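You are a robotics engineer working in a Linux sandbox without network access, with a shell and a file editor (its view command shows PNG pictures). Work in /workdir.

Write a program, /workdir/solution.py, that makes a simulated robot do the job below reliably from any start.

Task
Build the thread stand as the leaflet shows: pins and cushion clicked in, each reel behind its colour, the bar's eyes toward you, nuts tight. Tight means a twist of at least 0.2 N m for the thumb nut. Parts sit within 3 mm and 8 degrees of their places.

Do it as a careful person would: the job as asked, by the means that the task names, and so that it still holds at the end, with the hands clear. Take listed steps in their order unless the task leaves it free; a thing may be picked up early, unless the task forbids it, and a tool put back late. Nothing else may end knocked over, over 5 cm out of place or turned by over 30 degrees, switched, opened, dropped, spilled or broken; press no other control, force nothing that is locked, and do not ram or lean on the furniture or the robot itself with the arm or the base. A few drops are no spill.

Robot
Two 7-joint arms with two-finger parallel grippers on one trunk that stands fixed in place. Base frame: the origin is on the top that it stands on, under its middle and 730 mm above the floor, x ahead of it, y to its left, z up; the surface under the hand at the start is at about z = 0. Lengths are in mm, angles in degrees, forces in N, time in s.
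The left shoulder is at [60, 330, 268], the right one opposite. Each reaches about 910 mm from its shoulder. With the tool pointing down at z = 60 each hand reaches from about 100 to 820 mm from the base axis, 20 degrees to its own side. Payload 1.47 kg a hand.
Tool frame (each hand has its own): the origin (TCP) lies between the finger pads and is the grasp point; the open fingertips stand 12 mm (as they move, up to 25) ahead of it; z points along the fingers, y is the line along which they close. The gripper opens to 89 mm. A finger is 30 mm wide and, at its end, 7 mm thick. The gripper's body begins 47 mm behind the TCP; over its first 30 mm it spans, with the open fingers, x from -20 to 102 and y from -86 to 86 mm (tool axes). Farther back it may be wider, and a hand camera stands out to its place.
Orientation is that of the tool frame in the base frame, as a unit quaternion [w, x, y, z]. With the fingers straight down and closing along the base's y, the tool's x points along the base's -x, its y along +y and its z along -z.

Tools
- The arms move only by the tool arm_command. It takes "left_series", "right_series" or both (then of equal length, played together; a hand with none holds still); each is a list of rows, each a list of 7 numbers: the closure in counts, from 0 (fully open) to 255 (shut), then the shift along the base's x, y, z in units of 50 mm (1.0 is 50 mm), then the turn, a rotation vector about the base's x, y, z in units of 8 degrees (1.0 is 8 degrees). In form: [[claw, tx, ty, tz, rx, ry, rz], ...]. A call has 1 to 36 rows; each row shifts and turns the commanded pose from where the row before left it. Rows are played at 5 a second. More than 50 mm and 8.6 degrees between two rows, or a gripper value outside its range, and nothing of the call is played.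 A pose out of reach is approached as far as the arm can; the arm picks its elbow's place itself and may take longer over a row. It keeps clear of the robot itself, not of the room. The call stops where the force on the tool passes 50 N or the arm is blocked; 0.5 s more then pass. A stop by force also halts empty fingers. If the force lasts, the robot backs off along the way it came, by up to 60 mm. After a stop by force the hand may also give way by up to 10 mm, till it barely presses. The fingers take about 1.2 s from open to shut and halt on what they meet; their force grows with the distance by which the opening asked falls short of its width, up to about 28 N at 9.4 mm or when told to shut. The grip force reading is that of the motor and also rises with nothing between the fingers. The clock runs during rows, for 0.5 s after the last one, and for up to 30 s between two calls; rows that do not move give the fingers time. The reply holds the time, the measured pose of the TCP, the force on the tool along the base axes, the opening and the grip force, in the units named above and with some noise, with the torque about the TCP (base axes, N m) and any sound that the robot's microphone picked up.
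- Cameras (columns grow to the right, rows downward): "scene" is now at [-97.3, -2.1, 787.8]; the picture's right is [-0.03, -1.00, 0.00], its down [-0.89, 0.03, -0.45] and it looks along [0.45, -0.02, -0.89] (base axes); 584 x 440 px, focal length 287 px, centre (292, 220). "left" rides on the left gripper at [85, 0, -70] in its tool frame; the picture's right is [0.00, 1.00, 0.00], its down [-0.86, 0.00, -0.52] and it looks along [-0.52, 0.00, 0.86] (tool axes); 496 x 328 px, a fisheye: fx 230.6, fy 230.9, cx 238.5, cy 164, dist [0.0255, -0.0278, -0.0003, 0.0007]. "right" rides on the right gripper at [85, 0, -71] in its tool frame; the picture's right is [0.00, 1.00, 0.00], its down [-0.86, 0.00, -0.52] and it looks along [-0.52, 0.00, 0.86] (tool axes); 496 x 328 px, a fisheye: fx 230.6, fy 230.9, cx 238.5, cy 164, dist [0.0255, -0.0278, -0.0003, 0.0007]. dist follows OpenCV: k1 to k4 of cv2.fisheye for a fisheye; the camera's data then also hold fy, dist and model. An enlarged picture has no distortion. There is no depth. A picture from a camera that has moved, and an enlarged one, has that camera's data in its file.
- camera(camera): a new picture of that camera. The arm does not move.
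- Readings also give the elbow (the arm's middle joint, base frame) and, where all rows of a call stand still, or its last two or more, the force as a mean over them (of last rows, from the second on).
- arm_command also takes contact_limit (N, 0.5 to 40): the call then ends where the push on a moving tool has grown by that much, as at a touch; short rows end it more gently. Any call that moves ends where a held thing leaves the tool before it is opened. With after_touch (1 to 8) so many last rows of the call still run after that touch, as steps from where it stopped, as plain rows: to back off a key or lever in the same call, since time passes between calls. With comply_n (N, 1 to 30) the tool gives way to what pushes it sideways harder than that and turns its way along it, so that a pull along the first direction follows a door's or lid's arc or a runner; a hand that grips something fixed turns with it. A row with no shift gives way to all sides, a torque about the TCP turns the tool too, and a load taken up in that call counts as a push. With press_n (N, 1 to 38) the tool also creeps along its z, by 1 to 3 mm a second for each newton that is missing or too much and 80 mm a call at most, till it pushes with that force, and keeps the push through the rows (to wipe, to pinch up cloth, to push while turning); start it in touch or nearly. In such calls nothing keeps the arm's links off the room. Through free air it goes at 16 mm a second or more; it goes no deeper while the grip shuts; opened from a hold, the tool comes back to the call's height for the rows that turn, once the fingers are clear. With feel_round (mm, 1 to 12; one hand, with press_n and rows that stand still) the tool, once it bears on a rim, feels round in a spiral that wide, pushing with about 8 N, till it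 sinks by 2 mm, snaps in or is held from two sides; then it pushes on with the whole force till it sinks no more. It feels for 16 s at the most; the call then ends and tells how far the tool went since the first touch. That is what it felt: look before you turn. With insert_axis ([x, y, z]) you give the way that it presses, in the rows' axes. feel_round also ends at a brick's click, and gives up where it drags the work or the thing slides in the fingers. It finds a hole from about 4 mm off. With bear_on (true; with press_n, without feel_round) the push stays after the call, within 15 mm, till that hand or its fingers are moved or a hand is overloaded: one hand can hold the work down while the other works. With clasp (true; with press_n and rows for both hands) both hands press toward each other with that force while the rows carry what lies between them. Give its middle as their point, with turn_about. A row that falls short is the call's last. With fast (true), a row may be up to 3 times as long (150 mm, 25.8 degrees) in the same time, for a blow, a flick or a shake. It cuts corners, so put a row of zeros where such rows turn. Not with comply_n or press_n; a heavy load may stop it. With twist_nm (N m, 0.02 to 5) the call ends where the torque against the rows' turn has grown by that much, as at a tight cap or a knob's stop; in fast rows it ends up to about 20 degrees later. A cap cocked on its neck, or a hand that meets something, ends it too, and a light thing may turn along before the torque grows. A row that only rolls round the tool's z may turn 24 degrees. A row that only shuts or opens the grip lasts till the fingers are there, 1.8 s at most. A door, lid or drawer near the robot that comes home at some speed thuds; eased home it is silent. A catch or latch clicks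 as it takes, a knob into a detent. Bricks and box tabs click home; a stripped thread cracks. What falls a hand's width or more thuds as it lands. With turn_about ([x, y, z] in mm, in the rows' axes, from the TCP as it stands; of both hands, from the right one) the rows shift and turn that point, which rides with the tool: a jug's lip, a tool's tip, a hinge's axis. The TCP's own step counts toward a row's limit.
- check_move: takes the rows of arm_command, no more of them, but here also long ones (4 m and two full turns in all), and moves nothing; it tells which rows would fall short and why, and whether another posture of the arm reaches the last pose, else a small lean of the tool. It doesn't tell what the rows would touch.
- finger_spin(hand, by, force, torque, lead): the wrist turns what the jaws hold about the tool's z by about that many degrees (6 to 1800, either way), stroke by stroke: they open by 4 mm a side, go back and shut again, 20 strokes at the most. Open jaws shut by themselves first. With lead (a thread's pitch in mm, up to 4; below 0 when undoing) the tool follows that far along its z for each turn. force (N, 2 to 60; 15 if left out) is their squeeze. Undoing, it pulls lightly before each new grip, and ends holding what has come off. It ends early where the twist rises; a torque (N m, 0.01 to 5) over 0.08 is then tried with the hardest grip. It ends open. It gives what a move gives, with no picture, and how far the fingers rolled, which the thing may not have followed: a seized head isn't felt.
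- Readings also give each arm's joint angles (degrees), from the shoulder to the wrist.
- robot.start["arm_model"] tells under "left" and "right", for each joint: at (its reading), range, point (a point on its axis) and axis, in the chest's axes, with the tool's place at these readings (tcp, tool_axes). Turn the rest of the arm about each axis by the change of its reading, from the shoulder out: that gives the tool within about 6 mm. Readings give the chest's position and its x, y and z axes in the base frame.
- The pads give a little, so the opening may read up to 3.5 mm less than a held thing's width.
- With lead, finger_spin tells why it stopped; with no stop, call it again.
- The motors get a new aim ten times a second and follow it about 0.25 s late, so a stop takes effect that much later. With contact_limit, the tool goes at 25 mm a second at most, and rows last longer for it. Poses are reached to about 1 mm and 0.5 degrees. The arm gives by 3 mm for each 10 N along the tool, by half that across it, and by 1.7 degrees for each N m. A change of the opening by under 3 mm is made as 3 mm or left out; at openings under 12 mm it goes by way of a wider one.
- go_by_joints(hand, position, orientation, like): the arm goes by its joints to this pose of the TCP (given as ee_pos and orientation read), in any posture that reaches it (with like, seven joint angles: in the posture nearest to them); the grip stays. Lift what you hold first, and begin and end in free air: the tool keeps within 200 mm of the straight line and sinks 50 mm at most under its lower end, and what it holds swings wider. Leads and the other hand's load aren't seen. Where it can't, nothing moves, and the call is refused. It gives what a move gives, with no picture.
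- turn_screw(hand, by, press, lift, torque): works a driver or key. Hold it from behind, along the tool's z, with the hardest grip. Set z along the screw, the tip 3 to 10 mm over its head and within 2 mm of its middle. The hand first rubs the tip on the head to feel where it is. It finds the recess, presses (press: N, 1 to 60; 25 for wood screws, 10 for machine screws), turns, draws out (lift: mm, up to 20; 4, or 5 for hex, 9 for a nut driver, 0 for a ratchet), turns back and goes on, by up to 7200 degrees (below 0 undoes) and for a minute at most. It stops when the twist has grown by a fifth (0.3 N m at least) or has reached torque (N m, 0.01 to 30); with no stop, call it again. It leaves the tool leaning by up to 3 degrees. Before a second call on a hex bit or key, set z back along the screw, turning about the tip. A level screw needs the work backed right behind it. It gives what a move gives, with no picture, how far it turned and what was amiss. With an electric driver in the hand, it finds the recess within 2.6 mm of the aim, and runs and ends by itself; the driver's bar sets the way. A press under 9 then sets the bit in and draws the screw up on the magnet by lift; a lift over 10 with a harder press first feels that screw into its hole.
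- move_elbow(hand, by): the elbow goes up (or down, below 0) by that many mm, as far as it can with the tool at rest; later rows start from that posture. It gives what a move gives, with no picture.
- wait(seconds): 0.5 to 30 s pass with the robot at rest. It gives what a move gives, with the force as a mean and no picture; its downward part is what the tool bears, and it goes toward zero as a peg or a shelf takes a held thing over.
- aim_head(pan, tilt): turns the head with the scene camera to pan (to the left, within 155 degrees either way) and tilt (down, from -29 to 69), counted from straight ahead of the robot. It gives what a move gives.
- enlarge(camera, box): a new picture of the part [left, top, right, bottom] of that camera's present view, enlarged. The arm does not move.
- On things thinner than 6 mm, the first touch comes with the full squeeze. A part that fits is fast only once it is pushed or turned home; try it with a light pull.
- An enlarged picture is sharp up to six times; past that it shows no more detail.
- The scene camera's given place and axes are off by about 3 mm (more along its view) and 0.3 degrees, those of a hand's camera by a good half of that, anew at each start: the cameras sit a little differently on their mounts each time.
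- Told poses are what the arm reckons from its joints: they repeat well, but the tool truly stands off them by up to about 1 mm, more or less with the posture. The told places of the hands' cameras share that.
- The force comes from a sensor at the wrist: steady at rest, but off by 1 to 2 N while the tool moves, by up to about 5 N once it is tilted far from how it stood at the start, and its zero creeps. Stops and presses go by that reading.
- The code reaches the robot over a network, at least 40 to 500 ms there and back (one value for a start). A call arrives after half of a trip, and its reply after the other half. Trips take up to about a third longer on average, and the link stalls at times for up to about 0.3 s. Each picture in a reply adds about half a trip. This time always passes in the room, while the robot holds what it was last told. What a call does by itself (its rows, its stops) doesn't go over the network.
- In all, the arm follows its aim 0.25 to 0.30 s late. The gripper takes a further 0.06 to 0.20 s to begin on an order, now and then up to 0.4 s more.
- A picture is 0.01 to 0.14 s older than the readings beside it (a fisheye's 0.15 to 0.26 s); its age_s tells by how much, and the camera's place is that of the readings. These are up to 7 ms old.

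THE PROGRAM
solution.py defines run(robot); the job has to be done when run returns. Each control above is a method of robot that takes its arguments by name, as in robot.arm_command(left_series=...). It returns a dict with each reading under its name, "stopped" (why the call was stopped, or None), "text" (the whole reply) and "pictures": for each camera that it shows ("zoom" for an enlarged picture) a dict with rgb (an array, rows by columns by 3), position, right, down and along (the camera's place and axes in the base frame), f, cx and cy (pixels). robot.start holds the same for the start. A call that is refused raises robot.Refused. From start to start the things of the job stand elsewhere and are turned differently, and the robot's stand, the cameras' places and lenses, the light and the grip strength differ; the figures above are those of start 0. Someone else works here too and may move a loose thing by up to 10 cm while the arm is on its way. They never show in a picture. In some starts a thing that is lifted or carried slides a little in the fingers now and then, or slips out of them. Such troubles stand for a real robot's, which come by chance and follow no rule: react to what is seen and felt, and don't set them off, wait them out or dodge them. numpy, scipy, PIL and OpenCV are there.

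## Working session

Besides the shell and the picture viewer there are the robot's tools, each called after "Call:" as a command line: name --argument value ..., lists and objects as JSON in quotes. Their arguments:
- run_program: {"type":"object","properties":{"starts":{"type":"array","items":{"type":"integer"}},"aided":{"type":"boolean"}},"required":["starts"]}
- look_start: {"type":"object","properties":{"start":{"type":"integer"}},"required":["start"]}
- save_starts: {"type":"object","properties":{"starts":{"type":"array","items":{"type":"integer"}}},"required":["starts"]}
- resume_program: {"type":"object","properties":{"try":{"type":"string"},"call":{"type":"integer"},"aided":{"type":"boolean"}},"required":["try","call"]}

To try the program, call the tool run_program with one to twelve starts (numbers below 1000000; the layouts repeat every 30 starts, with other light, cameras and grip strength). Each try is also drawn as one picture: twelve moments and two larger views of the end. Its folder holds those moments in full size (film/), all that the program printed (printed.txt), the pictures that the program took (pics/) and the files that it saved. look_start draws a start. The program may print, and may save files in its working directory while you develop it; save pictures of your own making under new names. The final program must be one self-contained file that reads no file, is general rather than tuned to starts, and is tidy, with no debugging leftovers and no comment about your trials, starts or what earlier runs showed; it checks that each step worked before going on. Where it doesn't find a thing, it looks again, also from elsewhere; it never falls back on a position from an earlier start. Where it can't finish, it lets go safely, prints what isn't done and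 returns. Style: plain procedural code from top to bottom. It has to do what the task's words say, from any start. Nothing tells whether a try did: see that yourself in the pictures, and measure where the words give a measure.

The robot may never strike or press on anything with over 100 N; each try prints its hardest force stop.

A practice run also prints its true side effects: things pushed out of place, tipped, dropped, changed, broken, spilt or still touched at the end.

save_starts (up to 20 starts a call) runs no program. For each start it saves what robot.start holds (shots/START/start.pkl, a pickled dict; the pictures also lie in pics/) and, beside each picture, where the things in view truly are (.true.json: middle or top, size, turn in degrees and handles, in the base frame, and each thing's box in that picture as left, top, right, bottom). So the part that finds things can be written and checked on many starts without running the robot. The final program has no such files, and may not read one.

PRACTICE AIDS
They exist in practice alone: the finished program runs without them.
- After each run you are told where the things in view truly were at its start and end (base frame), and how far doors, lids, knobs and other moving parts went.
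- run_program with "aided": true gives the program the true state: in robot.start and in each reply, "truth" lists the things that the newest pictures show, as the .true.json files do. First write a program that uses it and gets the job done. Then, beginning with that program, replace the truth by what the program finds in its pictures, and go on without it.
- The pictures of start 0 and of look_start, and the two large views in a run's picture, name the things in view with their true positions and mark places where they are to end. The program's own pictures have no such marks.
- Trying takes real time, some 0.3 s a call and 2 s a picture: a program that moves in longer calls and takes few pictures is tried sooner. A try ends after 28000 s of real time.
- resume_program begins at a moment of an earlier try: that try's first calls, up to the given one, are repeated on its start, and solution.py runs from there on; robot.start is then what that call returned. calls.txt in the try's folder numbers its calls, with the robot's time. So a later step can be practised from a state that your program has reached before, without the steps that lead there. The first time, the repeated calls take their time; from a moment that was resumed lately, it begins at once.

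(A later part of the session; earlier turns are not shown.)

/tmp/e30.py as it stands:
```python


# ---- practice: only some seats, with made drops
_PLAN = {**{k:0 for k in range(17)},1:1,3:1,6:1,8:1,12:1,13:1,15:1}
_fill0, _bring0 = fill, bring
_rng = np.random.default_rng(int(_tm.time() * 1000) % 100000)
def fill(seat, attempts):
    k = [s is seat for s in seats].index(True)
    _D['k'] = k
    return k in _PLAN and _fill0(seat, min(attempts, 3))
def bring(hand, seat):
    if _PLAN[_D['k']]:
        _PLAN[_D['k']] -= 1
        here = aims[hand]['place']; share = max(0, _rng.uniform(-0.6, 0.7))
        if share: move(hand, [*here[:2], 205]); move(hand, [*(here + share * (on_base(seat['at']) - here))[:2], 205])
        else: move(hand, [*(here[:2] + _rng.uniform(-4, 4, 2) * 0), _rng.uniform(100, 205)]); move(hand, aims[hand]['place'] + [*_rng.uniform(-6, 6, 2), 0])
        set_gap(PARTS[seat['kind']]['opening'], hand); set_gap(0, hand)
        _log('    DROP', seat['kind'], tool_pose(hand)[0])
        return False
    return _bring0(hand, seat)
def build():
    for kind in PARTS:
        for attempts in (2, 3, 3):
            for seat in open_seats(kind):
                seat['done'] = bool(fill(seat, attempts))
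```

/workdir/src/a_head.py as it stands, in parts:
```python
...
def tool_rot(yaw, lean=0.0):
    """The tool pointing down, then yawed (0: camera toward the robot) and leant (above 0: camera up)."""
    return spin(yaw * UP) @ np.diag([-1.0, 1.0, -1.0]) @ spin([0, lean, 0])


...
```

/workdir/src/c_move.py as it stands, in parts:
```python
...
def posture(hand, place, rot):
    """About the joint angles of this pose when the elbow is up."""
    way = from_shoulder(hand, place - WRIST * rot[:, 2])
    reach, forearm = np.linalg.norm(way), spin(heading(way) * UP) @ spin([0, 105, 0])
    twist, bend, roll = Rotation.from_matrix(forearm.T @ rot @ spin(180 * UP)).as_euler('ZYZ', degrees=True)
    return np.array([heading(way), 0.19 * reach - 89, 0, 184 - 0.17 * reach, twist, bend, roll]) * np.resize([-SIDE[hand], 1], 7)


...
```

```bash
cd /workdir; cat src/g_hand.py src/h_run.py
```

```text
# ---------------------------------------------------------------- room for the hand

def obstacles(without=None):
    """Points on the robot's own columns, on the base, on the parts that sit on it and on the loose parts."""
    return np.vstack([ring(radius, (x, y, z), 12)[:, :3] for x, y, radius in COLUMNS for z in range(20, 400, 40)]
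                     + [surface('base', *state['base'])]
                     + [surface(thing['kind'], thing['place'], thing['rot']) for thing in things + seated() if thing is not without])


def clearance(points, place, rot, gap):
    """How far these points stay from the fingers, their brackets, the gripper's body, the camera and the wrist."""
    x, y, z = ((points - place) @ rot).T
    boxes = [(-15, 15, gap / 2 + 7, TIP), (-15, 15, gap / 2 + 17, TIP - 22),
             (-20, 20, max(50, gap / 2 + 42), TIP - 59), (-20, 102, 50, -47), (-55, 102, 60, -90)]
    return min(np.max([back - x, x - front, np.abs(y) - side, z - end], axis=0).min() for back, front, side, end in boxes)


def room_at(pose, gap, points):
    """The clearance of the hand on its way down to a pose (place, yaw, lean)."""
    return min(clearance(points, pose[0] + up * UP, tool_rot(*pose[1:]), gap) for up in (0, 25, 50))


def roomiest(hand, poses, gap, points):
    """Of these poses, the one that leaves most room, suits the arm best and is least like those that have failed."""
    def merit(pose):
        place, yaw, lean = pose
        roll = wrist_strain(hand, place, yaw)
        cramped = max(0, FOLDED - 8 - np.linalg.norm(from_shoulder(hand, place - WRIST * tool_rot(yaw, lean)[:, 2])))
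        balked = sum(max(0, 1 - abs(wrap(2 * (yaw - other))) / 90) + (abs(wrap(yaw - other)) < 40) for other in state['balked'])
        return min(room_at(pose, gap, points), 9) - 0.01 * roll - 0.5 * max(roll - 135, 0) - 0.2 * abs(lean) - cramped - 5 * balked

    return max(poses, key=merit)


# ---------------------------------------------------------------- taking a part

def holds(hand, width=None):
    """Whether the shut fingers have something between them, and of this width if one is given."""
    return aims[hand]['claw'] == 255 and finger_gap(hand) > 2.5 and (width is None or abs(finger_gap(hand) - width + 1) < 3.2)


def slant_for(thing):
    """The angle between a part's top and the palm at which it is taken: 0, 90 or 180."""
    return int(np.digitize(-thing['rot'][2, 2], [-0.64, 0.7])) * 90


def by_foot(thing):
    """Whether a part is taken by its foot: if that points up, or if it lies where there is room for it."""
    return slant_for(thing) == 180 or slant_for(thing) == 90 and np.linalg.norm(thing['place'] - on_base(LAY_BY)) < 40


def grip_pose(hand, thing, yaw):
    """The pose that takes an upright part with this yaw; near the shoulder it leans, so that the arm can fold to it."""
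    way = from_shoulder(hand, thing['place'])
    outward = np.cos(np.radians(yaw + 180 - heading(way)))
    lean = float(np.clip(-max(0, FOLDED - np.linalg.norm(way)) / 4.6 / outward, -23, 8))
    tips = thing['place'] + (PARTS[thing['kind']]['grip'] - TIP) * UP
    return tips - tool_rot(yaw, lean) @ [-0.3 * lean, 0, TIP], yaw, lean


def fallen_grip(thing, yaw, askew):
    """The pose that takes a fallen part with this yaw, leant askew to it; each failed grip on a lying part shifts the next along it."""
    kind, axis, slant = thing['kind'], thing['rot'][:, 2], slant_for(thing)
    toward = tool_rot(yaw)[:, 0] @ axis
    lean = float(np.clip(np.copysign(slant, toward) - np.degrees(np.arctan2(toward, axis[2])), -20, 20)) + askew
    if slant != 90:
        along = FALLS[kind]['foot'] if slant else PARTS[kind]['grip'] - TIP
    else:
        along = FALLS[kind]['foot'] - 15 if by_foot(thing) else (0, 0.8, -0.2, 0.4)[len(state['balked']) % 4] * PARTS[kind]['half']
    return thing['place'] + along * axis - tool_rot(yaw, lean) @ [-0.3 * askew, 0, TIP - 7 * (slant == 90)], yaw, lean


def best_grip(hand, thing):
    """The roomiest grip with no neighbour before the camera; for the bar, one that suits the wrist at both ends of the way."""
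    kind, axis = thing['kind'], thing['rot'][:, 2]
    if kind == 'bar':
        ends = (thing['place'], heading(thing['rot'][:, 0])), (state['base'][0], heading(state['base'][1][:, 0]))
        flip = min((0, 180), key=lambda flip: max(wrist_strain(hand, place, yaw + flip) for place, yaw in ends))
        return grip_pose(hand, thing, ends[0][1] + flip)
    ways = [thing['place'] - other['place'] for other in things if other is not thing]
    yaws = [yaw for yaw in range(0, 360, 6) if all(abs(wrap(yaw - heading(way))) > 9 for way in ways if np.linalg.norm(way) < 60)]
    if upright(thing):
        poses = [grip_pose(hand, thing, yaw) for yaw in yaws]
    else:
        poses = [fallen_grip(thing, yaw, askew) for yaw in (yaws if axis[2] < -0.999 else (heading(axis), heading(-axis)))
                 for askew in ((0, -15, 15, 30) if slant_for(thing) == 90 and not by_foot(thing) else (0,))]
        poses = [pose for pose in poses if -21 < pose[2] < 36]
    return roomiest(hand, poses, PARTS[kind]['opening'], obstacles(thing))


def look_closely(hand, thing):
    """Hover over a part and find it in the hand's camera. The pose that takes it, or None if it is not there."""
    kind, part = thing['kind'], PARTS[thing['kind']]
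    for _ in range(4):
        place, yaw, lean = best_grip(hand, thing)
        found = {'score': 0}
        if travel(hand, place + (part['half'] + TIP - part['grip'] + (65 if kind == 'bar' else 22)) * UP, yaw, lean):
            span = 115 * thing['rot'][:, 0] if kind == 'bar' else (0.6 if upright(thing) else 1) * part['half'] * thing['rot'][:, 2]
            found = fit_any_way(look(hand, [thing['place'] - span, thing['place'] + span], 36), thing)
        if found['score'] < (0.3 if kind == 'pin' and not upright(thing) else 0.4):
            state['balked'].append(yaw)
            state['missed'].append(thing['place'])
            return None
        moved = np.linalg.norm((found['place'] - thing['place'])[:2])
        thing.update(place=found['place'], rot=found['rot'], sight=found['sight'])
        pose = grip_pose(hand, thing, yaw) if upright(thing) and kind != 'bar' else best_grip(hand, thing)
        if moved < 8 and abs(wrap(pose[1] - yaw)) < 20:
            return pose
    return None


def take(hand, thing):
    """Shut the fingers on a part. True if they hold it."""
    kind, part = thing['kind'], PARTS[thing['kind']]
    set_gap(part['opening'], hand)
    pose = look_closely(hand, thing)
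    if pose is None:
        return False
    state['balked'].append(pose[1])
    if not upright(thing) and room_at(pose, part['opening'], obstacles(thing)) < -1.5 * len(state['balked']):
        return False
    state['touched'].add(kind)
    if not move(hand, pose[0] + (part['half'] + TIP - part['grip'] + 10) * UP, *pose[1:], contact_limit=6):
        return False
    settle(hand)
    if not move(hand, pose[0], contact_limit=4):
        if tool_pose(hand)[0][2] > pose[0][2] + 6.5 + 0.2 * part['width'] * (slant_for(thing) == 90):
            return False
        move(hand, aims[hand]['place'] + UP)
    set_gap(0, hand)
    place, rot = tool_pose(hand)
    state['held'] = (thing['place'] - place) @ rot * [1, 0, 1], rot.T @ thing['rot']
    state['taken'] = place, *pose[1:]
    if holds(hand, (FALLS if by_foot(thing) else PARTS)[kind]['width']):
        return True
    if not holds(hand):
        state['missed'].append(thing['place'])
    set_gap(part['opening'], hand)
    return False


def lift(hand, thing):
    """Lift a part that was taken, unless it is caught on something. True if it came."""
    if move(hand, aims[hand]['place'] + 14 * UP, contact_limit=8) and holds(hand):
        things[:] = [other for other in things if other is not thing]
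        return True
    set_gap(PARTS[thing['kind']]['opening'], hand)
    return False


def put_back(hand, kind):
    """Set a held part down where it was taken; if the arm does not get there, lower it where it is."""
    place, yaw, lean = state['taken']
    if not any(travel(hand, place + 40 * UP, yaw, lean) for _ in range(2)):
        place = np.array([*aims[hand]['place'][:2], TIP])
    move(hand, place - 2 * UP, contact_limit=3)
    set_gap(PARTS[kind]['opening'], hand)


def held_slant():
    """How far the held part's top is turned from the palm toward the camera."""
    axis = state['held'][1][:, 2]
    return float(np.degrees(np.arctan2(axis[0], -axis[2])))


def lay_by(hand, thing):
    """Lay a part that was taken lying on the clear table before the base. True if it lies there."""
    part, (offset, turn) = PARTS[thing['kind']], state['held']
    middle, lean = on_base(LAY_BY) + part['width'] / 2 * UP, held_slant() - np.copysign(90, held_slant())
    state['balked'] = []
    poses = [(middle - tool_rot(yaw, lean) @ offset, yaw, lean) for yaw in range(0, 360, 6)]
    place, yaw, lean = roomiest(hand, poses, part['opening'], obstacles())
    if not (travel(hand, place + 30 * UP, yaw, lean) and holds(hand)):
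        return False
    move(hand, place - 3 * UP, step=8, contact_limit=2)
    set_gap(part['opening'], hand)
    thing.update(place=middle, rot=tool_rot(yaw, lean) @ turn)
    return True


def hand_over(giver, taker, kind):
    """Pass a part that is held by its foot to the other hand, which takes it by its top. True if that hand has it."""
    part, (offset, turn), slant = PARTS[kind], state['held'], held_slant()
    yaw = np.copysign(90, slant) * SIDE[giver]
    giving, taking = tool_rot(yaw, slant / 2), tool_rot(yaw, -slant / 2)
    fingers = (np.array([(x, 0, z) for x in (-15, 15) for z in np.arange(TIP, -20, -1)]) - offset) @ giving.T @ taking
    depth = max(part['grip'], TIP + 2.5 - fingers[np.abs(fingers[:, 0]) < 19, 2].min(initial=TIP))
    set_gap(part['opening'], taker)
    if (travel(giver, MEETING - giving @ offset, yaw, slant / 2) and holds(giver)
            and swing(taker, MEETING - (depth + 70) * taking[:, 2], yaw, -slant / 2)):
        move(taker, MEETING - (depth + part['half'] + 12) * taking[:, 2])
        settle(giver)
        settle(taker)
        move(taker, MEETING - depth * taking[:, 2], step=4, contact_limit=3)
        set_gap(0, taker)
        if holds(taker):
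            place, rot = tool_pose(taker)
            state['held'] = (MEETING - place) @ rot * [1, 0, 1], rot.T @ giving @ turn
            set_gap(part['opening'], giver)
            move(giver, aims[giver]['place'] - 70 * giving[:, 2])
            park(giver, out=90)
            return holds(taker)
        set_gap(part['opening'], taker)
        move(taker, aims[taker]['place'] - 70 * taking[:, 2])
    park(taker, out=90)
    return False


def set_right(hand, thing):
    """Lift a part that was taken and, if it had fallen, get hold of its top. The hand that then has it, or None."""
    lifted = lift(hand, thing)
    if lifted and slant_for(thing) and not by_foot(thing):
        lifted = lay_by(hand, thing) and take(hand, thing) and lift(hand, thing)
    if lifted and not slant_for(thing):
        return hand
    if lifted and by_foot(thing) and hand_over(hand, OTHER[hand], thing['kind']):
        return OTHER[hand]
    return None


# ---------------------------------------------------------------- placing a part

def held_in(pic, kind, offset, turn):
    """The likeliest pose of a held part in its hand's picture, if it may have slid down and tilted between the pads."""
    place, rot, _ = pic['fingers']
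    guesses = []
    for tilt in (0, -5, 5, -11, 11, -18, 18):
        tilted = rot @ spin([0, tilt, 0]) @ turn
        for z in np.arange(max(offset[2] - 24, PARTS[kind]['grip'] - 12), TIP + PARTS[kind]['half'] - 6, 4):
            places = place + np.array([(x, 0, z + dz) for x in np.arange(-10, 10, 0.5) for dz in np.arange(0, 4, 0.5)]) @ rot.T
            scores = scan(pic, kind, tilted, places, 0.5)
            guesses.append((scores.max() - 0.003 * abs(tilt), places[scores.argmax()], tilted))
    fits = [fit(pic, kind, *guess[1:], [2, 0.2, 2, 0, 2, 0], rot, (10, 6, 4, 3, 2))
            for guess in sorted(guesses, key=lambda guess: -guess[0])[:6]]
    return max(fits, key=lambda found: found['score'] - 0.012 * abs((found['place'] - place) @ rot[:, 0] - offset[0])
               - 0.003 * np.linalg.norm(turn_between(rot @ turn, found['rot'])))


def measure_held(hand, kind):
    """Find how the part sits between the fingers. It is taken to have slid or tilted only where the picture shows it."""
    place, rot = tool_pose(hand)
    offset, turn = state['held']
    half = PARTS[kind]['half']
    ends = [(-115, 0, 0), (90, 0, 0)] if kind == 'bar' else [(0, 0, -half), (0, 0, 0.7 * half)]
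    pic = dict(look(hand, place + (offset + np.array(ends) @ turn.T) @ rot.T, 28), holding=True)
    stayed = fit(pic, kind, place + rot @ offset, rot @ turn, [1, 0.2, 1, 0, 0.2, 0.3 * (kind == 'bar')], rot, (16, 10, 6, 4, 3, 2))
    moved = held_in(pic, kind, offset, turn)
    best = moved if moved['score'] > max(0.42, stayed['score'] + 0.07) else stayed
    if best['score'] > 0.36:
        state['held'] = (best['place'] - place) @ rot, rot.T @ best['rot']
    return best['score'] > 0.36


def measure_base(hand, seat):
    """Find the base in the hand's camera, about where it was; the bar hides much of it. True if it shows there."""
    hidden = seat['kind'] in ('bar', 'nut')
    found = base_in(look(hand, on_base(np.vstack([CORNERS * [0.8, 1, 1], seat['at']])), 10), [3, 3, 0 if hidden else 1, 0, 0, 1])
    if found['score'] < (0.35 if hidden else 0.5) or abs(found['place'][2]) > 2.5:
        return False
    state['base'] = found['place'], found['rot']
    return True


def seated_pose(kind, middle, yaw):
    """The pose with about this yaw that puts the held part upright with its middle there."""
    offset, turn = state['held']
    lean = float(np.clip(held_slant(), -30, 30))
    if kind == 'bar':
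        yaw += wrap(heading(state['base'][1][:, 0]) - heading(tool_rot(yaw, lean) @ turn[:, 0]))
    half = PARTS[kind]['half']
    return middle - half * UP - tool_rot(yaw, lean) @ (offset - half * turn[:, 2]), yaw, lean


def bring(hand, seat):
    """Carry the held part over its seat. True if it is there."""
    kind, part, middle = seat['kind'], PARTS[seat['kind']], on_base(seat['at'])
    points = obstacles()
    points = points[np.linalg.norm((points - middle)[:, :2], axis=1) > 10]
    place, yaw, lean = roomiest(hand, [seated_pose(kind, middle, yaw) for yaw in range(0, 360, 6)], part['opening'], points)
    if not travel(hand, place + (part['entry'] + 28) * UP, yaw, lean):
        state['balked'].append(yaw)
        return False
    return holds(hand)


def press(hand, force, rows=3, **feeling):
    """Press straight down, if asked after feeling round for the hole."""
    call('arm_command', **{hand + '_series': still(hand, rows)}, press_n=force, insert_axis=[0, 0, -1], **feeling)
    take_aim(hand)


def off_seat(hand, seat):
    """The way from the seat to the held part's middle."""
    place, rot = tool_pose(hand)
    return place + rot @ state['held'][0] - on_base(seat['at'])


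def lower(hand, seat):
    """Line the part up and lower it to its seat, slowly where it enters. True unless it met something too early."""
    kind, entry = seat['kind'], PARTS[seat['kind']]['entry']
    measure_held(hand, kind)
    place, yaw, lean = seated_pose(kind, on_base(seat['at']), aims[hand]['yaw'])
    if move(hand, place + (entry + 4) * UP, yaw, lean, contact_limit=4):
        settle(hand)
        play({hand: rows_to(hand, place + (entry - 5) * UP, step=1.2) + rows_to(hand, place - 3 * UP)}, contact_limit=3)
    short = off_seat(hand, seat)[2]
    if short > entry + 3.5:
        offset, turn = state['held']
        state['held'] = offset + [0, 0, min(short - entry, TIP + PARTS[kind]['half'] - 3 - offset[2])], turn
    return short <= entry + 3.5 and holds(hand)


def insert(hand, seat):
    """Press the part into its seat; one that should click and does not is set straight and pressed again. True if it is in."""
    kind, entry = seat['kind'], PARTS[seat['kind']]['entry']
    if kind not in ('pin', 'cushion'):
        if off_seat(hand, seat)[2] > (entry - 2.2 if kind == 'nut' else 2.5):
            press(hand, 10, feel_round=4)
        return off_seat(hand, seat)[2] < entry - 2.2
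    straight = aims[hand]['place']
    press(hand, 28, feel_round=4)
    if state['clicked'] or not measure_held(hand, kind):
        return state['clicked']
    off, tilt = off_seat(hand, seat), tool_pose(hand)[1] @ state['held'][1]
    if off[2] > 6 or np.linalg.norm(off[:2]) > 4 or tilt[2, 2] < np.cos(np.radians(7)):
        return False
    move(hand, [*straight[:2], aims[hand]['place'][2]], step=1)
    press(hand, 30, rows=10)
    return True


def press_home(hand, seat):
    """Press a part that stands in its seat home with the shut fingers. True if it clicked or is as low as it belongs."""
    part = PARTS[seat['kind']]
    top = on_base(seat['at']) + (part['half'] + TIP) * UP
    move(hand, top + (part['entry'] + 6) * UP, lean=0.0)
    set_gap(0, hand)
    move(hand, top - 3 * UP, step=2, contact_limit=3)
    press(hand, 30, rows=10)
    home = state['clicked'] or tool_pose(hand)[0][2] < top[2] + 1
    move(hand, top + (part['entry'] + 9) * UP)
    set_gap(part['opening'], hand)
    return home


def screw_down(hand):
    """Turn the nut till it is tight. True if the twist has risen to what was asked."""
    for _ in range(7):
        stopped = call('finger_spin', hand=hand, by=1800, force=20, torque=0.3, lead=1.0)['stopped']
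        if stopped:
            break
    aims[hand]['claw'] = closure(finger_gap(hand))
    take_aim(hand)
    return 'torque asked' in str(stopped)


def sits(seat, camera):
    """Whether a camera shows the part home in its seat."""
    found = part_in(seat, camera)
    return found is not None and np.linalg.norm(found['place'] - on_base(seat['at'])) < 3


def finish_seat(hand, seat):
    """Make a part that has entered its seat fast and let go. True if it has clicked, or is seen to sit."""
    kind, part = seat['kind'], PARTS[seat['kind']]
    fast = kind != 'nut' or screw_down(hand)
    set_gap(part['opening'], hand)
    rise(hand, seat['at'][2] + part['half'] + TIP + 20)
    if kind in ('pin', 'cushion'):
        return state['clicked'] or press_home(hand, seat)
    if fast and sits(seat, hand):
        return True
    if kind == 'bar':
        press_home(hand, seat)
    return fast and find_base(table_pictures()) and sits(seat, 'scene')


def place_part(hand, seat):
    """Put the held part in its seat; where the hand does not see the base, the head looks for it. True if it sits."""
    state['balked'], base_known = [], False
    for _ in range(8):
        if bring(hand, seat):
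            if not (measure_base(hand, seat) or base_known):
                base_known = find_base(table_pictures())
            elif lower(hand, seat) and insert(hand, seat):
                return finish_seat(hand, seat)
        if not holds(hand):
            break
    return False
# ---------------------------------------------------------------- the job

def fill(seat, attempts):
    """Fetch the part for a seat and put it there; after any trouble, look over the table and at the seat. True if it sits."""
    state.update(balked=[], missed=[])
    for _ in range(attempts):
        if part_for(seat) is None and not survey(seat):
            continue
        entered = part_in(seat, 'scene') if seat['tried'] else None
        thing = entered or part_for(seat)
        if thing is None:
            state['missed'].clear()
            continue
        hand = 'left' if thing['place'][1] > 0 else 'right'
        park(OTHER[hand], out=90)
        state['clicked'] = False
        if take(hand, thing):
            seat['tried'] = True
            if entered and insert(hand, seat):
                if finish_seat(hand, seat):
                    return True
            else:
                holder = set_right(hand, thing)
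                if holder and place_part(holder, seat):
                    return True
        for hand in filter(holds, SIDE):
            put_back(hand, seat['kind'])
        things.clear()
    return False


def build():
    """Fill the seats kind by kind; a seat that gives trouble waits till the others of its kind are done."""
    for kind in PARTS:
        for attempts in (2, 3, 7):
            for seat in open_seats(kind):
                seat['done'] = fill(seat, attempts)
        if open_seats(kind):
            return


def run(robot):
    state.clear()
    state.update(robot=robot, reading=robot.start, clicked=False, spots=[], touched=set())
    things.clear()
    seats[:] = [{'kind': kind, 'at': at, 'done': False, 'tried': False} for kind, part in PARTS.items() for at in part['seats']]
    for hand in SIDE:
        aims[hand] = {'claw': 0.0}
        take_aim(hand)
    note_cameras()
    if unfold_arms() and prepare_base():
        build()
    park(*SIDE)
    missing = [seat['kind'] for seat in seats if not seat['done']]
    print('Not done: ' + ', '.join(missing) if missing else 'The thread stand is built.')
```

```bash
cd /workdir; cat dev/wrap.py dev/trace.py dev/s.sh dev/v.sh dev/mkp.sh dev/e30.py; ls runs | tail -50
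```

```text
# ================= practice wrapper (never part of the final program)
import pickle as _pk, time as _tm, traceback as _tb
np.set_printoptions(precision=1, suppress=True, linewidth=220)
_L = open('log.txt', 'w'); _D = {'n': 0, 'pics': 0, 'truth': None}
def _log(*a): print(*a, file=_L, flush=True)
def _truth(name): return [(np.array(t['centre'], float), t['yaw'], t['tilt']) for t in (_D['truth'] or []) if t['name'] == name]
_call0 = call
def call(control, **a):
    import inspect
    who = '<'.join(f.function for f in inspect.stack(0)[1:5] if f.function not in ('play', 'move', 'run', '_run0', 'look', '<module>', '_look0', '<genexpr>', 'swing', 'fill') and not f.function.startswith('_'))
    try: r = _call0(control, **a)
    except Exception as e:
        _log('REFUSED', control, who, e); raise
    _D['n'] += 1
    if r.get('truth') is not None: _D['truth'] = r['truth']['things'] if isinstance(r['truth'], dict) else r['truth']
    if control == 'enlarge' and 'table_pictures' in who and _D['truth']:
        if _D.get('at') != r.get('time_s', state['reading']['time_s']) and _D['n'] - _D.get('nn', 0) > 1: _D['all'] = {}
        _D['nn'] = _D['n']
        for t in _D['truth']:
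            L = _D['all'].setdefault(t['name'], [])
            if all(np.linalg.norm(c - t['centre']) > 5 for c, _, _ in L): L.append((np.array(t['centre'], float), t['yaw'], t['tilt']))
    hs = [h for h in SIDE if h + '_series' in a or a.get('hand') == h]
    ex = [l for l in r['text'].split('\n') if not l.startswith(('left_', 'right_', 'time_s', 'chest', 'head', 'left joints allow', 'right joints allow', 'stopped', 'truth', 'picture', 'hardest press', 'stops so far'))]
    s = f"{_D['n']:3d} {state['reading']['time_s']:6.1f} {control[:3]} {who}"
    if control == 'enlarge': s += f" {a['camera']} p{_D['pics']:03d}"; ex = []
    for h in hs:
        p, R = tool_pose(h); J = r[h + '_joint angles']
        s += f" | {h[0]} {p} d{p - aims[h].get('place', p)} y{wrap(heading(R[:, 1]) - 90):.0f} g{r[h + '_finger_gap']} F{np.array(r[h + '_contact_force'])} J3 {J[2]:.0f} J7 {J[6]:.0f} E{np.array(r[h + '_elbow']).round().astype(int)}"
    _log(s, (r.get('stopped') or '').split(';')[0].replace('the force on the tool changed by as much as was asked', 'touch')[:150], [e[:200] for e in ex] or '')
    return r
_look0 = look
def look(name, points, margin):
    pic = _look0(name, points, margin); pic['id'] = _D['pics']
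    _pk.dump(dict(pic, rgb=pic['rgb'].astype(np.uint8), fields={}, name=name, truth=_D['truth'], tcp={h: tool_pose(h) for h in SIDE}, gap={h: finger_gap(h) for h in SIDE}, base=state.get('base'), error=state['cameras'][name]['error']), open(f"p{_D['pics']:03d}.pkl", 'wb'))
    _D['pics'] += 1
    return pic
_run0 = run
def run(robot):
    t0 = _tm.time()
    _D['truth'] = robot.start.get('truth')
    try: _run0(robot)
    except Exception: _tb.print_exc(file=_L); _L.flush(); print('EXC', _tb.format_exc()[-120:])
    _log('real', _tm.time() - t0, 'cpu', _tm.process_time())


# ---- practice tracing
def _t(t): return f"{t['kind']} {t['place']} tilt {np.degrees(np.arccos(np.clip(t['rot'][2,2],-1,1))):.1f} yaw {heading(t['rot'][:,0] if t['rot'][2,2]>.85 else t['rot'][:,2]):.1f} sc {t['score']:.2f} m{t.get('merit',0):.2f} {'' if t.get('tint') is None else np.round(t["tint"].astype(float),2).tolist()}"
_NAME = {'pin': 'reel pin', 'reel': 'cotton reel', 'cushion': 'pin cushion', 'thimble': 'thimble', 'nut': 'thumb nut', 'bar': 'guide bar', 'base': 'thread stand base'}
def _near(kind, p):
    T = _truth(_NAME[kind])
    return min(T, key=lambda t: np.linalg.norm(t[0] - p)) if T else None
def _wrapf(name, after):
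    f = globals()[name]
    def _g(*a, **k):
        r = f(*a, **k)
        try: after(r, *a, **k)
        except Exception as e: _log('trace error', name, repr(e))
        return r
    globals()[name] = _g
_wrapf('fit_any_way', lambda r, pic, t, *a: _log('    near', _t(r), 'was', t['place'], f"{t['score']:.2f} tilt {np.degrees(np.arccos(np.clip(t['rot'][2,2],-1,1))):.0f}", 'T', _near(t['kind'], r['place'])))
_wrapf('base_in', lambda r, *a: _log('    base_in', r and _t(r), 'T', _truth(_NAME['base'])))
_wrapf('find_base', lambda r, *a: _log('    find_base', r, state.get('base', [0])[0], 'T', _truth(_NAME['base'])))
_wrapf('centre_on_fingers', lambda r, h: _log('    fingers', h, _t(_D['last']), state['cameras'][h]['error'][0].round(2)))
_wrapf('turning_spot', lambda r, *a: _log('    spot', r))
_wrapf('measure_base', lambda r, *a: r or _log('    base_in None'))
_wrapf('learn_mount', lambda r, n, *a: _log('    mount', n, r, state['cameras'][n]['error'].round(2).tolist(), state['base'][0]))
_wrapf('survey', lambda r, seat: [_log('    S', _t(t)) for t in things] + [_log('    SEEN', seat['kind'], [(t['place'].round().tolist(), round(float(np.degrees(np.arccos(np.clip(t['rot'][2, 2], -1, 1))))), round(t['merit'], 2)) for t in [part_for(seat)] if t], 'T', [(c.tolist(), y, t) for c, y, t in _D.get('all', {}).get(_NAME[seat['kind']], []) if t > 6 or seat['kind'] not in ('pin', 'reel')])])
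def _held(r, hand, kind):
    p, R = tool_pose(hand); o, T = state['held']
    _log('    held', r, kind, 'off', o, 'tilt', f"{np.degrees(np.arctan2(T[0, 2], -T[2, 2])):.1f}", f"lean {aims[hand]['lean']:.1f} sc {_D.get('best', 0):.2f}", 'Toff', (_near(kind, p + R @ o) or [p])[0] @ R - p @ R, 'Ttilt', (_near(kind, p + R @ o) or [0, 0, None])[2]); _D['best'] = 0
_wrapf('measure_held', _held)
def _fit(r, *a, **k):
    _D['last'] = r
    if r['kind'] != 'base' and len(a) > 5: _D['best'] = max(_D.get('best', 0), r['score'])
_wrapf('fit', _fit)
_wrapf('sits', lambda r, seat, cam: _log('    sits', r, cam))
_wrapf('part_in', lambda r, seat, cam: _log('    part_in', r is not None, _t(r or _D['last']), 'd', (r or _D['last'])['place'] - on_base(seat['at']), 'T', _near(seat['kind'], on_base(seat['at']))))
_wrapf('hand_over', lambda r, *a: _log('    hand_over', r, *a, state['held'][0], f'{held_slant():.1f}'))
_wrapf('lower', lambda r, hand, seat: r or _log('    insert False (lower)', f"short {off_seat(hand, seat)[2]:.1f}"))
_wrapf('lift', lambda r, *a: r or _log('    pick False (lift)'))
_wrapf('insert', lambda r, hand, seat: _log('    insert', r, seat['kind'], f"short {off_seat(hand, seat)[2]:.1f} click {state['clicked']}"))
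_wrapf('take', lambda r, hand, t: _log('    pick', r, t['kind']))
def _fill(r, seat, *a):
    _log('=== fill', r, seat['kind'], seat['at'], 'call', _D['n'])
    _pk.dump(({k: v for k, v in state.items() if k not in ('robot', 'reading', 'first tiles')}, aims, things, [dict(s, done=s['done'] or (s is seat and r)) for s in seats], _D['n'], _D['pics']), open(f"state{_D['n']:04d}.pkl", 'wb'))
_wrapf('fill', _fill)
#!/bin/bash
# s.sh run : one-line summary of the steps
python - "$@" <<'P'
import sys,re,glob
for pat in sys.argv[1:]:
  for d in sorted(glob.glob('/workdir/runs/'+pat), key=lambda d:int(d.split('start')[1])):
    out=[]; ev=''
    for l in open(d+'/log.txt'):
        if l.startswith('=== fill'):
            w=l.split(); out.append(f"{w[3][:2]}{'' if w[2]=='True' else '!FAIL'}@{w[-1]}{'['+ev+']' if ev else ''}"); ev=''
        elif l.startswith('REFUSED'): ev+='R'
        elif l.startswith('    pick False'): ev+='p'
        elif l.startswith('    insert False'): ev+='i'
        elif l.startswith('    sits False'): ev+='s'
        elif l.startswith('    hand_over'): ev+='U' if 'True' in l else 'V'
        elif l.startswith('    DROP'): ev+='D'
        elif l.startswith('    held False'): ev+='h'
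        elif l.startswith('    base_in None'): ev+='b'
        elif l.startswith('    find_base False'): ev+='F'
        elif l.startswith('    mount') and 'False' in l: ev+='M'
        elif l.startswith('Traceback'): ev+='EXC'
        elif l[0] in ' 0123456789' and not l.startswith('    '):
            if 'thud' in l: ev+='T'
            if 'blocked' in l or 'leant' in l: ev+='X'
            if 'out of reach' in l: ev+='O'
            if 'passed' in l or 'force limit' in l: ev+='N'
            if re.search(r'go_ travel<put_back', l): ev+='u'
            if re.search(r'arm press_home', l) and not ev.endswith('H'): ev+='H'
            if re.search(r'no longer|has left|leaves|slipped', l): ev+='L'
    print(d.split('/')[-1], ' '.join(out), ev)
P
#!/bin/bash
# v.sh RUN FROMCALL TOCALL [width] : compact log by call numbers, without routine lines
f=$(ls -d /workdir/runs/$1)/log.txt
a=$(grep -nE "^ *$2 " $f | head -1 | cut -d: -f1); b=$(grep -nE "^ *$3 " $f | head -1 | cut -d: -f1); b=${b:-99999}
sed -n "$a,${b}p" $f | sed -E 's/ J3 [-0-9]+ J7 [-0-9]+ E\[[^]]*\]//g; s/array//g; s/ +/ /g; s/\[ /[/g; s/stopped in row [0-9]+ \((left|right) hand\): //g; s/<place_part//; s/<look_closely//; s/ d\[[^]]*\]//; s/ m0.00//; s/tilt 0.0 yaw 0.0 //; s/it sank and bears again, or is held from two sides/SANK/; s/the (right|left) tool went since the first touch/went/; s/^( ?[0-9]+) [0-9.]+ /\1 /; s/\.\,/,/g; s/\.\]/]/g' | grep -vE "set_gap.*\] $|rise<.*\] $|^ S |enl |go_ travel<.*\] $|settle<.*\] $|find_base|pick True|arm travel.*\] $|^ sits True" | cut -c1-${4:-170}
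#!/bin/bash
cd /workdir; sed "s/PLAN_HERE/$1/" dev/e30.py > /tmp/e30.py; dev/mk.sh dev/wrap.py dev/trace.py /tmp/e30.py


# ---- practice: only some seats, with made drops
_PLAN = PLAN_HERE
_fill0, _bring0 = fill, bring
_rng = np.random.default_rng(int(_tm.time() * 1000) % 100000)
def fill(seat, attempts):
    k = [s is seat for s in seats].index(True)
    _D['k'] = k
    return k in _PLAN and _fill0(seat, min(attempts, 3))
def bring(hand, seat):
    if _PLAN[_D['k']]:
        _PLAN[_D['k']] -= 1
        here = aims[hand]['place']; share = max(0, _rng.uniform(-0.6, 0.7))
        if share: move(hand, [*here[:2], 205]); move(hand, [*(here + share * (on_base(seat['at']) - here))[:2], 205])
        else: move(hand, [*(here[:2] + _rng.uniform(-4, 4, 2) * 0), _rng.uniform(100, 205)]); move(hand, aims[hand]['place'] + [*_rng.uniform(-6, 6, 2), 0])
        set_gap(PARTS[seat['kind']]['opening'], hand); set_gap(0, hand)
        _log('    DROP', seat['kind'], tool_pose(hand)[0])
        return False
    return _bring0(hand, seat)
def build():
    for kind in PARTS:
        for attempts in (2, 3, 3):
            for seat in open_seats(kind):
                seat['done'] = bool(fill(seat, attempts))
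015_start7
016_start15
017_start0
018_start0
018_start16
019_start0
019_start16
019_start22
019_start28
020_start0
020_start12
020_start16
020_start19
020_start22
020_start24
020_start28
020_start7
021_start16
022_start12
022_start17
022_start19
022_start24
022_start3
022_start42
022_start54
022_start7
023_start12
023_start14
023_start16
023_start17
023_start19
023_start24
023_start28
023_start7
024_start12
024_start19
024_start24
025_start24
026_start1
026_start13
026_start2
026_start3
026_start5
026_start9
027_start3
028_start3
029_start14
029_start17
029_start19
029_start7
```

```bash
cd /workdir; dev/s.sh '029*'; grep -nE "^ *(138[5-9]|139[0-9]|140[0-5]) " runs/029_start7/log.txt | cut -c1-330
```

```text
029_start7 pi@111 pi@167[TD] pi@187 pi@241[TD] pi!FAIL@274[pp] pi!FAIL@322[pp] pi!FAIL@391[ppp] pi!FAIL@463[ppp] pi!FAIL@536[ppp] pi!FAIL@605[ppp] re!FAIL@659[TDp] re@721[p] re!FAIL@759[TDp] re@831[RU] re@855 re@878 re!FAIL@937[p] re@960 re!FAIL@1031[pp] th!FAIL@1083[TDp] th!FAIL@1156[ppp] th@1245[pU] cu@1308[TD] ba@1328 nu@1384[TD] nu!FAIL@1436[XXpp] nu!FAIL@1499[XXpXNXXNp] nu!FAIL@1561[XXXpXNXXNp] X
029_start14 pi@108 pi@163[TD] pi@185 pi@235[TD] pi@278[U] pi!FAIL@306[pp] pi!FAIL@377[ppp] pi!FAIL@445[ppp] re@539[TDUXXX] re@559 re@613[TD] re@634 re@654 re@685[RU] th!FAIL@738[pD] th@834[pU] cu@890[D] ba@911 nu@969[D] nu@994 
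029_start17 pi@107 pi@161[TD] pi@181 pi@237[D] pi!FAIL@286[pp] pi!FAIL@351[pp] pi@483[ppU] pi!FAIL@543[ppp] pi!FAIL@631[ppp] re@703[D] re@725 re@804[TDU] re!FAIL@856[ssp] re!FAIL@924[ssp] re!FAIL@970[pp] re!FAIL@1056[ppp] re@1111[p] re@1155[p] re@1214[p] th!FAIL@1251[TDp] th@1377[ppU] cu!FAIL@1417[TDp] cu!FAIL@1489[ppp] cu!FAIL@1561[ppp] ba@1602 nu@1658[TD] nu!FAIL@1691 nu!FAIL@1736 nu!FAIL@1781 
029_start19 pi@112 pi@174[TDi] pi@195 pi@247[D] pi!FAIL@279[pp] pi!FAIL@332[pp] pi!FAIL@426[ppp] pi!FAIL@499[ppp] pi!FAIL@587[ppp] pi!FAIL@678[ppp] re!FAIL@734[TDp] re@772 re@827[TD] re!FAIL@861[pp] re@900 re!FAIL@929[pp] re!FAIL@980 re@1004 re@1026 re@1089[U] th@1213[UTDU] cu@1273[TD] ba!FAIL@1305[pp] ba!FAIL@1382[ppp] ba!FAIL@1460[ppp] nu@1534[TD] nu@1559 
2058:1385 3339.1 arm rise<travel | r [278.8 116.1 204.8] d[ 0.2 -0.4 -0.2] y-126 g38.0 F[-1.5  1.6  0. ] J3 30 J7 13 E[ 109 -263  554]  
2059:1386 3342.3 go_ travel<park | r [ 330.  -455.4  230. ] d[  51.4 -571.9   25. ] y-90 g38.0 F[-1.2  1.7 -0.2] J3 -10 J7 -109 E[ -65 -309  537]  
2060:1387 3343.9 arm set_gap<take | l [330.2 454.8 230. ] d[ 0.2 -0.5  0. ] y90 g38.8 F[-0.2 -0.4  0.2] J3 -10 J7 -109 E[-65 308 537]  
2061:1388 3347.0 go_ travel<look_closely<take | l [507.7 310.3 244.9] d[ 177.7 -145.    14.9] y137 g38.8 F[-0.5  0.1 -0.1] J3 -8 J7 -40 E[ 90 332 564] stopped (left hand): the arm was blocked (forearm on something outside) ['the left forearm leant on something, up to 70 N']
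2062:1389 3348.9 go_ travel<look_closely<take | l [329.5 365.1 229.7] d[-178.2   54.8  -15.2] y90 g38.8 F[ 0.  -0.4 -0.1] J3 -8 J7 -92 E[-94 343 522]  
2063:1390 3352.1 go_ travel<look_closely<take | l [498.9 246.1 245.5] d[ 169.4 -119.    15.8] y140 g38.8 F[-0.3 -0.1 -0.1] J3 -7 J7 -29 E[ 89 327 564] stopped (left hand): the arm was blocked (forearm on something outside) ['the left forearm leant on something, up to 132 N']
2065:1391 3354.2 go_ travel<park<table_pictures | l [329.8 364.8 230.3] d[-169.1  118.7  -15.2] y90 g38.8 F[-0.5 -0.3 -0.1] J3 -8 J7 -92 E[-95 342 522]  
2066:1392 3355.3 go_ travel<park<table_pictures | r [ 330.1 -364.   229.9] d[ 0.1 91.4 -0.1] y-90 g38.0 F[-1.1  1.5  0. ] J3 -7 J7 -92 E[ -93 -341  523]  
2067:1393 3355.3 enl table_pictures<survey scene p718  
2068:1394 3355.3 enl table_pictures<survey scene p719  
2069:1395 3355.3 enl table_pictures<survey scene p720  
2071:1396 3355.3 enl survey left p721  
2072:1397 3355.3 enl survey right p722  
2073:1398 3355.3 enl survey scene p723  
2074:1399 3355.3 enl survey scene p724  
2075:1400 3355.3 enl survey scene p725  
2076:1401 3355.3 enl survey scene p726  
2077:1402 3355.3 enl survey scene p727  
2078:1403 3355.3 enl survey scene p728  
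2079:1404 3355.3 enl survey scene p729  
2080:1405 3355.3 enl survey scene p730  
```

```bash
cd /workdir; grep -nE "^ *(51[5-9]|52[0-9]|53[0-5]) " runs/029_start14/log.txt | cut -c1-330; cat dev/arm.py; cat dev/arm2.py
```

```text
767:515 1325.5 arm set_gap<take<set_right | l [113.1  18.7  31.4] d[-0.   0.2  0.5] y108 g26.9 F[ 1.1 -1.2  0.9] J3 27 J7 6 E[ 58 292 563]  
769:516 1327.2 arm lift | l [112.9  18.7  45.4] d[-0.2  0.2  0.5] y108 g26.9 F[ 0.9 -1.2  0.5] J3 27 J7 3 E[ 47 307 565]  
770:517 1329.3 arm set_gap<hand_over<set_right | r [ 329.7 -454.7  230. ] d[-0.2  0.6  0. ] y-90 g42.9 F[-0.2  0.  -1.2] J3 -10 J7 -109 E[ -65 -308  537]  
771:518 1331.5 arm rise<travel | l [113.   18.7 205.2] d[-0.1  0.2  0.2] y108 g26.9 F[ 1.  -1.1  0.5] J3 21 J7 -2 E[-14 410 545]  
772:519 1334.4 go_ travel<hand_over | l [330.2  27.9 262.9] d[217.1   9.4  57.9] y90 g26.9 F[ 1.  -1.   0.8] J3 15 J7 -97 E[-46 347 546]  
773:520 1339.3 go_ hand_over<set_right | r [330.1 -63.9 329.4] d[  0.2 391.4  99.4] y90 g42.9 F[ 0.2 -0.2 -1. ] J3 8 J7 90 E[ -76 -357  532]  
774:521 1340.7 arm hand_over | r [329.7 -40.7 304.9] d[-0.3 -0.4 -0.4] y90 g42.9 F[ 0.1 -0.2 -0.8] J3 11 J7 89 E[ -63 -355  538]  
775:522 1343.8 arm hand_over | r [329.9 -15.4 280.1] d[-0.1 -0.6  0.2] y90 g42.9 F[ 0.   0.  -0.9] J3 15 J7 87 E[ -45 -350  546]  
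776:523 1345.8 arm set_gap<hand_over<set_right | r [329.8 -15.5 280.2] d[-0.2 -0.7  0.3] y90 g26.9 F[-0.7 -0.3 -0.6] J3 15 J7 87 E[ -45 -350  546]  
777:524 1347.6 arm set_gap<hand_over<set_right | l [329.9  27.9 262.4] d[-0.3  0.  -0.5] y90 g42.9 F[ 1.  -1.2  1. ] J3 15 J7 -97 E[-46 347 546]  
778:525 1349.2 arm hand_over | l [329.9  77.6 312.6] d[-0.3  0.2  0.2] y90 g42.9 F[ 0.9 -1.   0.8] J3 7 J7 -93 E[-79 354 530]  
779:526 1351.6 go_ travel<park<hand_over | l [329.7 455.3 229.7] d[ -0.5 377.9 -82.7] y90 g42.9 F[ 0.8 -1.2  0.7] J3 -9 J7 -110 E[-64 305 537]  
781:527 1353.8 go_ travel<bring<bring | r [271.   33.2 251.7] d[-59.   48.  -28.2] y170 g26.9 F[-0.1 -0.5 -0.8] J3 17 J7 51 E[  97 -291  561] stopped (right hand): the arm was blocked (forearm on something outside) ['the right forearm leant on something, up to 69 N']
782:528 1355.2 go_ travel<bring<bring | r [273.   23.  247.9] d[  2.  -10.2  -3.8] y174 g26.9 F[-0.1 -0.4 -0.9] J3 16 J7 48 E[  97 -291  561] stopped (right hand): the arm was blocked (forearm on something outside) ['the right forearm leant on something, up to 55 N']
783:529 1357.1 go_ travel<bring<bring | r [212.6 102.6 204.7] d[-60.4  79.6 -43.2] y-114 g26.9 F[-0.2 -0.2 -1. ] J3 29 J7 4 E[  76 -282  561]  ['the right forearm leant on something, up to 4 N']
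784:530 1360.4 arm travel<bring | r [213.1 102.9 153.5] d[0.5 0.2 0.8] y-114 g26.9 F[-0.3 -0.4 -0.9] J3 29 J7 6 E[  91 -268  558]  
785:531 1360.4 enl measure_base right p234  
787:532 1360.4 enl measure_held right p235  
789:533 1364.2 arm lower | r [213.4 103.  130. ] d[ 0.2 -0.7  0.2] y-114 g26.9 F[ 0.   0.  -0.7] J3 29 J7 8 E[ 101 -259  554]  
790:534 1365.6 arm settle<lower<place_part | r [213.5 104.4 129.8] d[ 0.3  0.7 -0. ] y-114 g26.9 F[ 0.  -0.3 -0.9] J3 29 J7 8 E[ 104 -256  553]  
791:535 1367.0 arm settle<lower<place_part | r [213.5 104.4 129.9] d[0.3 0.7 0.1] y-114 g26.9 F[-0.2 -0.2 -0.9] J3 29 J7 8 E[ 103 -256  553]  
import pickle,numpy as np,json,glob
from scipy.spatial.transform import Rotation as Rot
from scipy.optimize import least_squares
np.set_printoptions(precision=0,suppress=True,linewidth=200)
def fk(m,q):
    R=np.eye(3); t=np.zeros(3); P=[];A=[]
    for p,a,d in zip(np.array(m['point']),np.array(m['axis']),np.array(q)-m['at']):
        P.append(R@p+t);A.append(R@a); Q=Rot.from_rotvec(np.radians(d)*a/np.linalg.norm(a)).as_matrix()
        t=t+R@(p-Q@p); R=R@Q
    o=np.array([0,0,268.])
    return np.array(P)+o,np.array(A),R@m['tcp']+t+o,R@np.array(m['tool_axes']).T
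def body(m,q):
    P,A,tcp,T=fk(m,q); w=P[4]; corner=w+342.5*A[4]*np.sign(A[4]@(P[3]-w))
    return np.vstack([np.linspace(corner,w,12),np.linspace(P[3],corner,3),np.linspace(P[1],P[3],5),[w+(P[6]-w)*[1,1,0]]]),tcp,T
def clear(m,q,reels):
    B,tcp,T=body(m,q); fx=reels[0]-35
    cab=np.hypot(np.maximum(fx-B[:,0],0),np.maximum(655-B[:,2],0)).min()
    return cab,B[:,1].min()-(reels[1]-955),tcp
def tool(yaw,lean=0): return Rot.from_euler('z',yaw,degrees=True).as_matrix()@np.diag([-1.,1,-1])@Rot.from_euler('y',lean,degrees=True).as_matrix()
def ik(m,p,R,like):
    def f(q):
        _,_,tcp,T=fk(m,q); return np.r_[tcp-p,Rot.from_matrix(T@R.T).as_rotvec()*200,(q-like)*0.01]
    return least_squares(f,np.array(like,float)).x
def start(i):
    s=pickle.load(open(f'/workdir/shots/{i}/start.pkl','rb'))
    T=json.load(open(glob.glob(f'/workdir/shots/{i}/pics/*scene*.true.json')[0]))['things']
    return s,(np.mean([x['centre'] for x in T if 'cotton' in x['name']],0)[:2]/50).round(1)*50
import sys; sys.path.insert(0,'/workdir/dev')
from arm import *
s,reels=start(7); print(reels)
def like(h,p,yaw,lean=0):
    S=1 if h=='left' else -1; R=tool(yaw,lean); w=np.array(p)-240*R[:,2]; way=w[:2]-[60,330*S]; r=np.hypot(*way); hd=np.degrees(np.arctan2(way[1],way[0]))
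    return np.array([-S*hd,0.19*r-89,0,184-0.17*r,0,75,(S*(yaw-hd))%360-180])
def sol(h,p,yaw,lean=0): return ik(s['arm_model'][h],np.array(p,float),tool(yaw,lean),like(h,p,yaw,lean))
```

```bash
cd /workdir; ls runs/029_start14 | grep -v pkl; grep -nE "^ *(526|527|528|529)\b" runs/029_start14/calls.txt | cut -c1-600; cat dev/t67.py; cat dev/dv.py
```

```text
calls.txt
film
film.png
log.txt
pics
printed.txt
solution.py
526:526 1351.6 s go_by_joints
527:527 1353.8 s go_by_joints
528:528 1355.2 s go_by_joints
529:529 1357.1 s go_by_joints
exec(open('/workdir/dev/dv.py').read())
_posture,_tool=posture,tool_rot
ns={}; exec(open('/workdir/dev/arm2.py').read(),ns)
rng=np.random.default_rng(0); worst=0
for k in range(300):
    h=('left','right')[k%2]; p=np.array([rng.uniform(150,500),rng.uniform(-400,400),205]); y=rng.uniform(-180,180)
    worst=max(worst,np.abs(wrap(posture(h,p,tool_rot(y))-ns['like'](h,p,y))).max())
print('worst difference from the old like',worst)
for h,S in SIDE.items():
  for yaw,lean,d in ((90*S,90,29),(-90*S,-90,29),(90*S,90,100),(-90*S,-90,100),(90*S,45,29),(-90*S,-45,100)):
    R=tool_rot(yaw,lean); p=MEETING-d*R[:,2]; l=posture(h,p,R); q=ns['ik'](ns['s']['arm_model'][h],p,R,l)
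    print(h,yaw,lean,l,q,ns['clear'](ns['s']['arm_model'][h],q,ns['reels'])[0].round())
import sys,pickle,glob,time,numpy as np,cv2
for _f in sorted(glob.glob('/workdir/src/[a-z]_*.py')): exec(compile(open(_f).read(),_f,'exec'))
np.set_printoptions(precision=2,suppress=True,linewidth=170)
def conv(raw,c=None):
    A=np.array([raw['right'],raw['down'],raw['along']],float).T; e=np.array(raw['position'],float)
    if c is not None: e=e+A@c[:3]; A=A@spin(c[3:6])
    return dict(rgb=raw['rgb'].astype(np.float32),eye=e,axes=A,f=raw['f'],centre=np.array([raw['cx'],raw['cy']],float),fields={},fingers=None,camera='scene',tcp=raw.get('tcp'))
def load(n,c=None):
    p=pickle.load(open('/workdir/runs/'+n+'.pkl','rb'))
    if 'eye' not in p: return conv(p,c)
    p['rgb']=p['rgb'].astype(np.float32); n=p['name']; p.setdefault('camera',n); p.setdefault('fingers',(*p['tcp'][n],p['gap'][n]) if n in SIDE else None); return p
def truth(pic,name): return [(np.array(t['centre'],float),t['yaw'],t['tilt']) for t in (pic['truth'] or []) if t['name']==name]
def draw(pic,items,scale=2,crop=True):
    im=cv2.resize(pic['rgb'][:,:,::-1].astype(np.uint8),None,fx=scale,fy=scale,interpolation=cv2.INTER_CUBIC); U=[]
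    for t in items:
        u=project(pic,open_outline(pic,t['kind'],t['place'],t['rot'])[0])*scale; U.append(u)
        for a in u: cv2.circle(im,(int(a[0]),int(a[1])),1 if crop else 0,(255,255,0),-1)
    if crop and U:
        U=np.vstack(U); c=(U.min(0)+U.max(0))/2; w=min((U.max(0)-U.min(0)).max()/2*1.15+8,700)
        im=cv2.getRectSubPix(im,(int(2*w),int(2*w)),(int(c[0]),int(c[1])))
    return im
def mont(ims,name='o',cols=4,cell=450,texts=None):
    out=[]
    for i,im in enumerate(ims):
        s=cell/max(im.shape[:2]); im=cv2.resize(im,None,fx=s,fy=s,interpolation=cv2.INTER_AREA if s<1 else cv2.INTER_CUBIC)
        if texts: cv2.putText(im,texts[i],(3,13),0,0.45,(0,255,255),1)
        out.append(im)
    rows=[]
    for i in range(0,len(out),cols):
        H=max(m.shape[0] for m in out[i:i+cols]); row=np.zeros((H,cols*cell,3),np.uint8)
        for j,m in enumerate(out[i:i+cols]): row[:m.shape[0],j*cell:j*cell+m.shape[1]]=m
        rows.append(row)
    cv2.imwrite('/workdir/pics/'+name+'.png',np.vstack(rows))
```

```bash
cd /workdir; cat > dev/t70.py <<'P'
exec(open('/workdir/dev/dv.py').read())
ns={}; exec(open('/workdir/dev/arm2.py').read(),ns)
M=ns['s']['arm_model']
def Q(h,p,yaw,lean=0):
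    R=tool_rot(yaw,lean); p=np.array(p,float); return ns['ik'](M[h],p,R,posture(h,p,R))
def cl(h,q,rx=275): return ns['clear'](M[h],q,(rx,254))[0]
def path(h,a,b,rx=275):
    qa,qb=Q(h,*a),Q(h,*b); 
    return [round(cl(h,qa+(qb-qa)*t,rx)) for t in np.linspace(0,1,11)]
if __name__=='__main__':
    print('blocked', cl('left',Q('left',(507.7,310.3,244.9),137)), cl('left',Q('left',(498.9,246.1,245.5),140)), [cl('right',Q('right',(271,33.2,251.7),170,l)) for l in (-30,-20,-10)])
    print(path('left',((330,455,230),90),((540,245,205),150)))
    print(path('right',((330,-15.5,280),90,-45),((213,103,205),-114)))
    print(path('right',((330,-15.5,230),90,-45),((213,103,205),-114)))
    print(path('right',((330,-15.5,280),90,-45),((330,-365,230),-90)))
    for x in (400,420,440,460,480,500,520,540):
        print(x,[[round(cl('left',Q('left',(x,y,z),180))) for z in (205,160,120,60)] for y in (0,250)])
    for x in (213,260,300):
        print(x,[[round(cl('right',Q('right',(x,y,z),-114))) for z in (250,205,160)] for y in (0,103,150)])
P
python dev/t70.py
```

```text
[275. 255.]
blocked 68.47152445230643 70.24353426785213 [np.float64(84.46285818398039), np.float64(94.36051870801533), np.float64(107.49146569179935)]
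[153, 140, 128, 116, 106, 96, 87, 79, 73, 66, 62]
[162, 154, 148, 143, 139, 136, 135, 135, 137, 140, 145]
[169, 161, 154, 148, 143, 140, 138, 137, 138, 140, 145]
[162, 160, 159, 158, 158, 158, 158, 159, 159, 161, 162]
400 [[91, 92, 87, 84], [129, 136, 129, 97]]
420 [[84, 85, 81, 83], [118, 121, 115, 85]]
440 [[78, 80, 76, 84], [105, 109, 102, 75]]
460 [[74, 74, 73, 88], [96, 96, 89, 69]]
480 [[70, 70, 73, 93], [85, 86, 79, 66]]
500 [[69, 69, 76, 99], [77, 76, 68, 67]]
520 [[67, 71, 81, 106], [68, 67, 60, 72]]
540 [[69, 77, 89, 114], [63, 61, 57, 77]]
213 [[153, 165, 166], [137, 145, 145], [135, 141, 142]]
260 [[134, 146, 148], [119, 128, 129], [118, 126, 127]]
300 [[117, 129, 132], [105, 114, 116], [105, 113, 116]]
```

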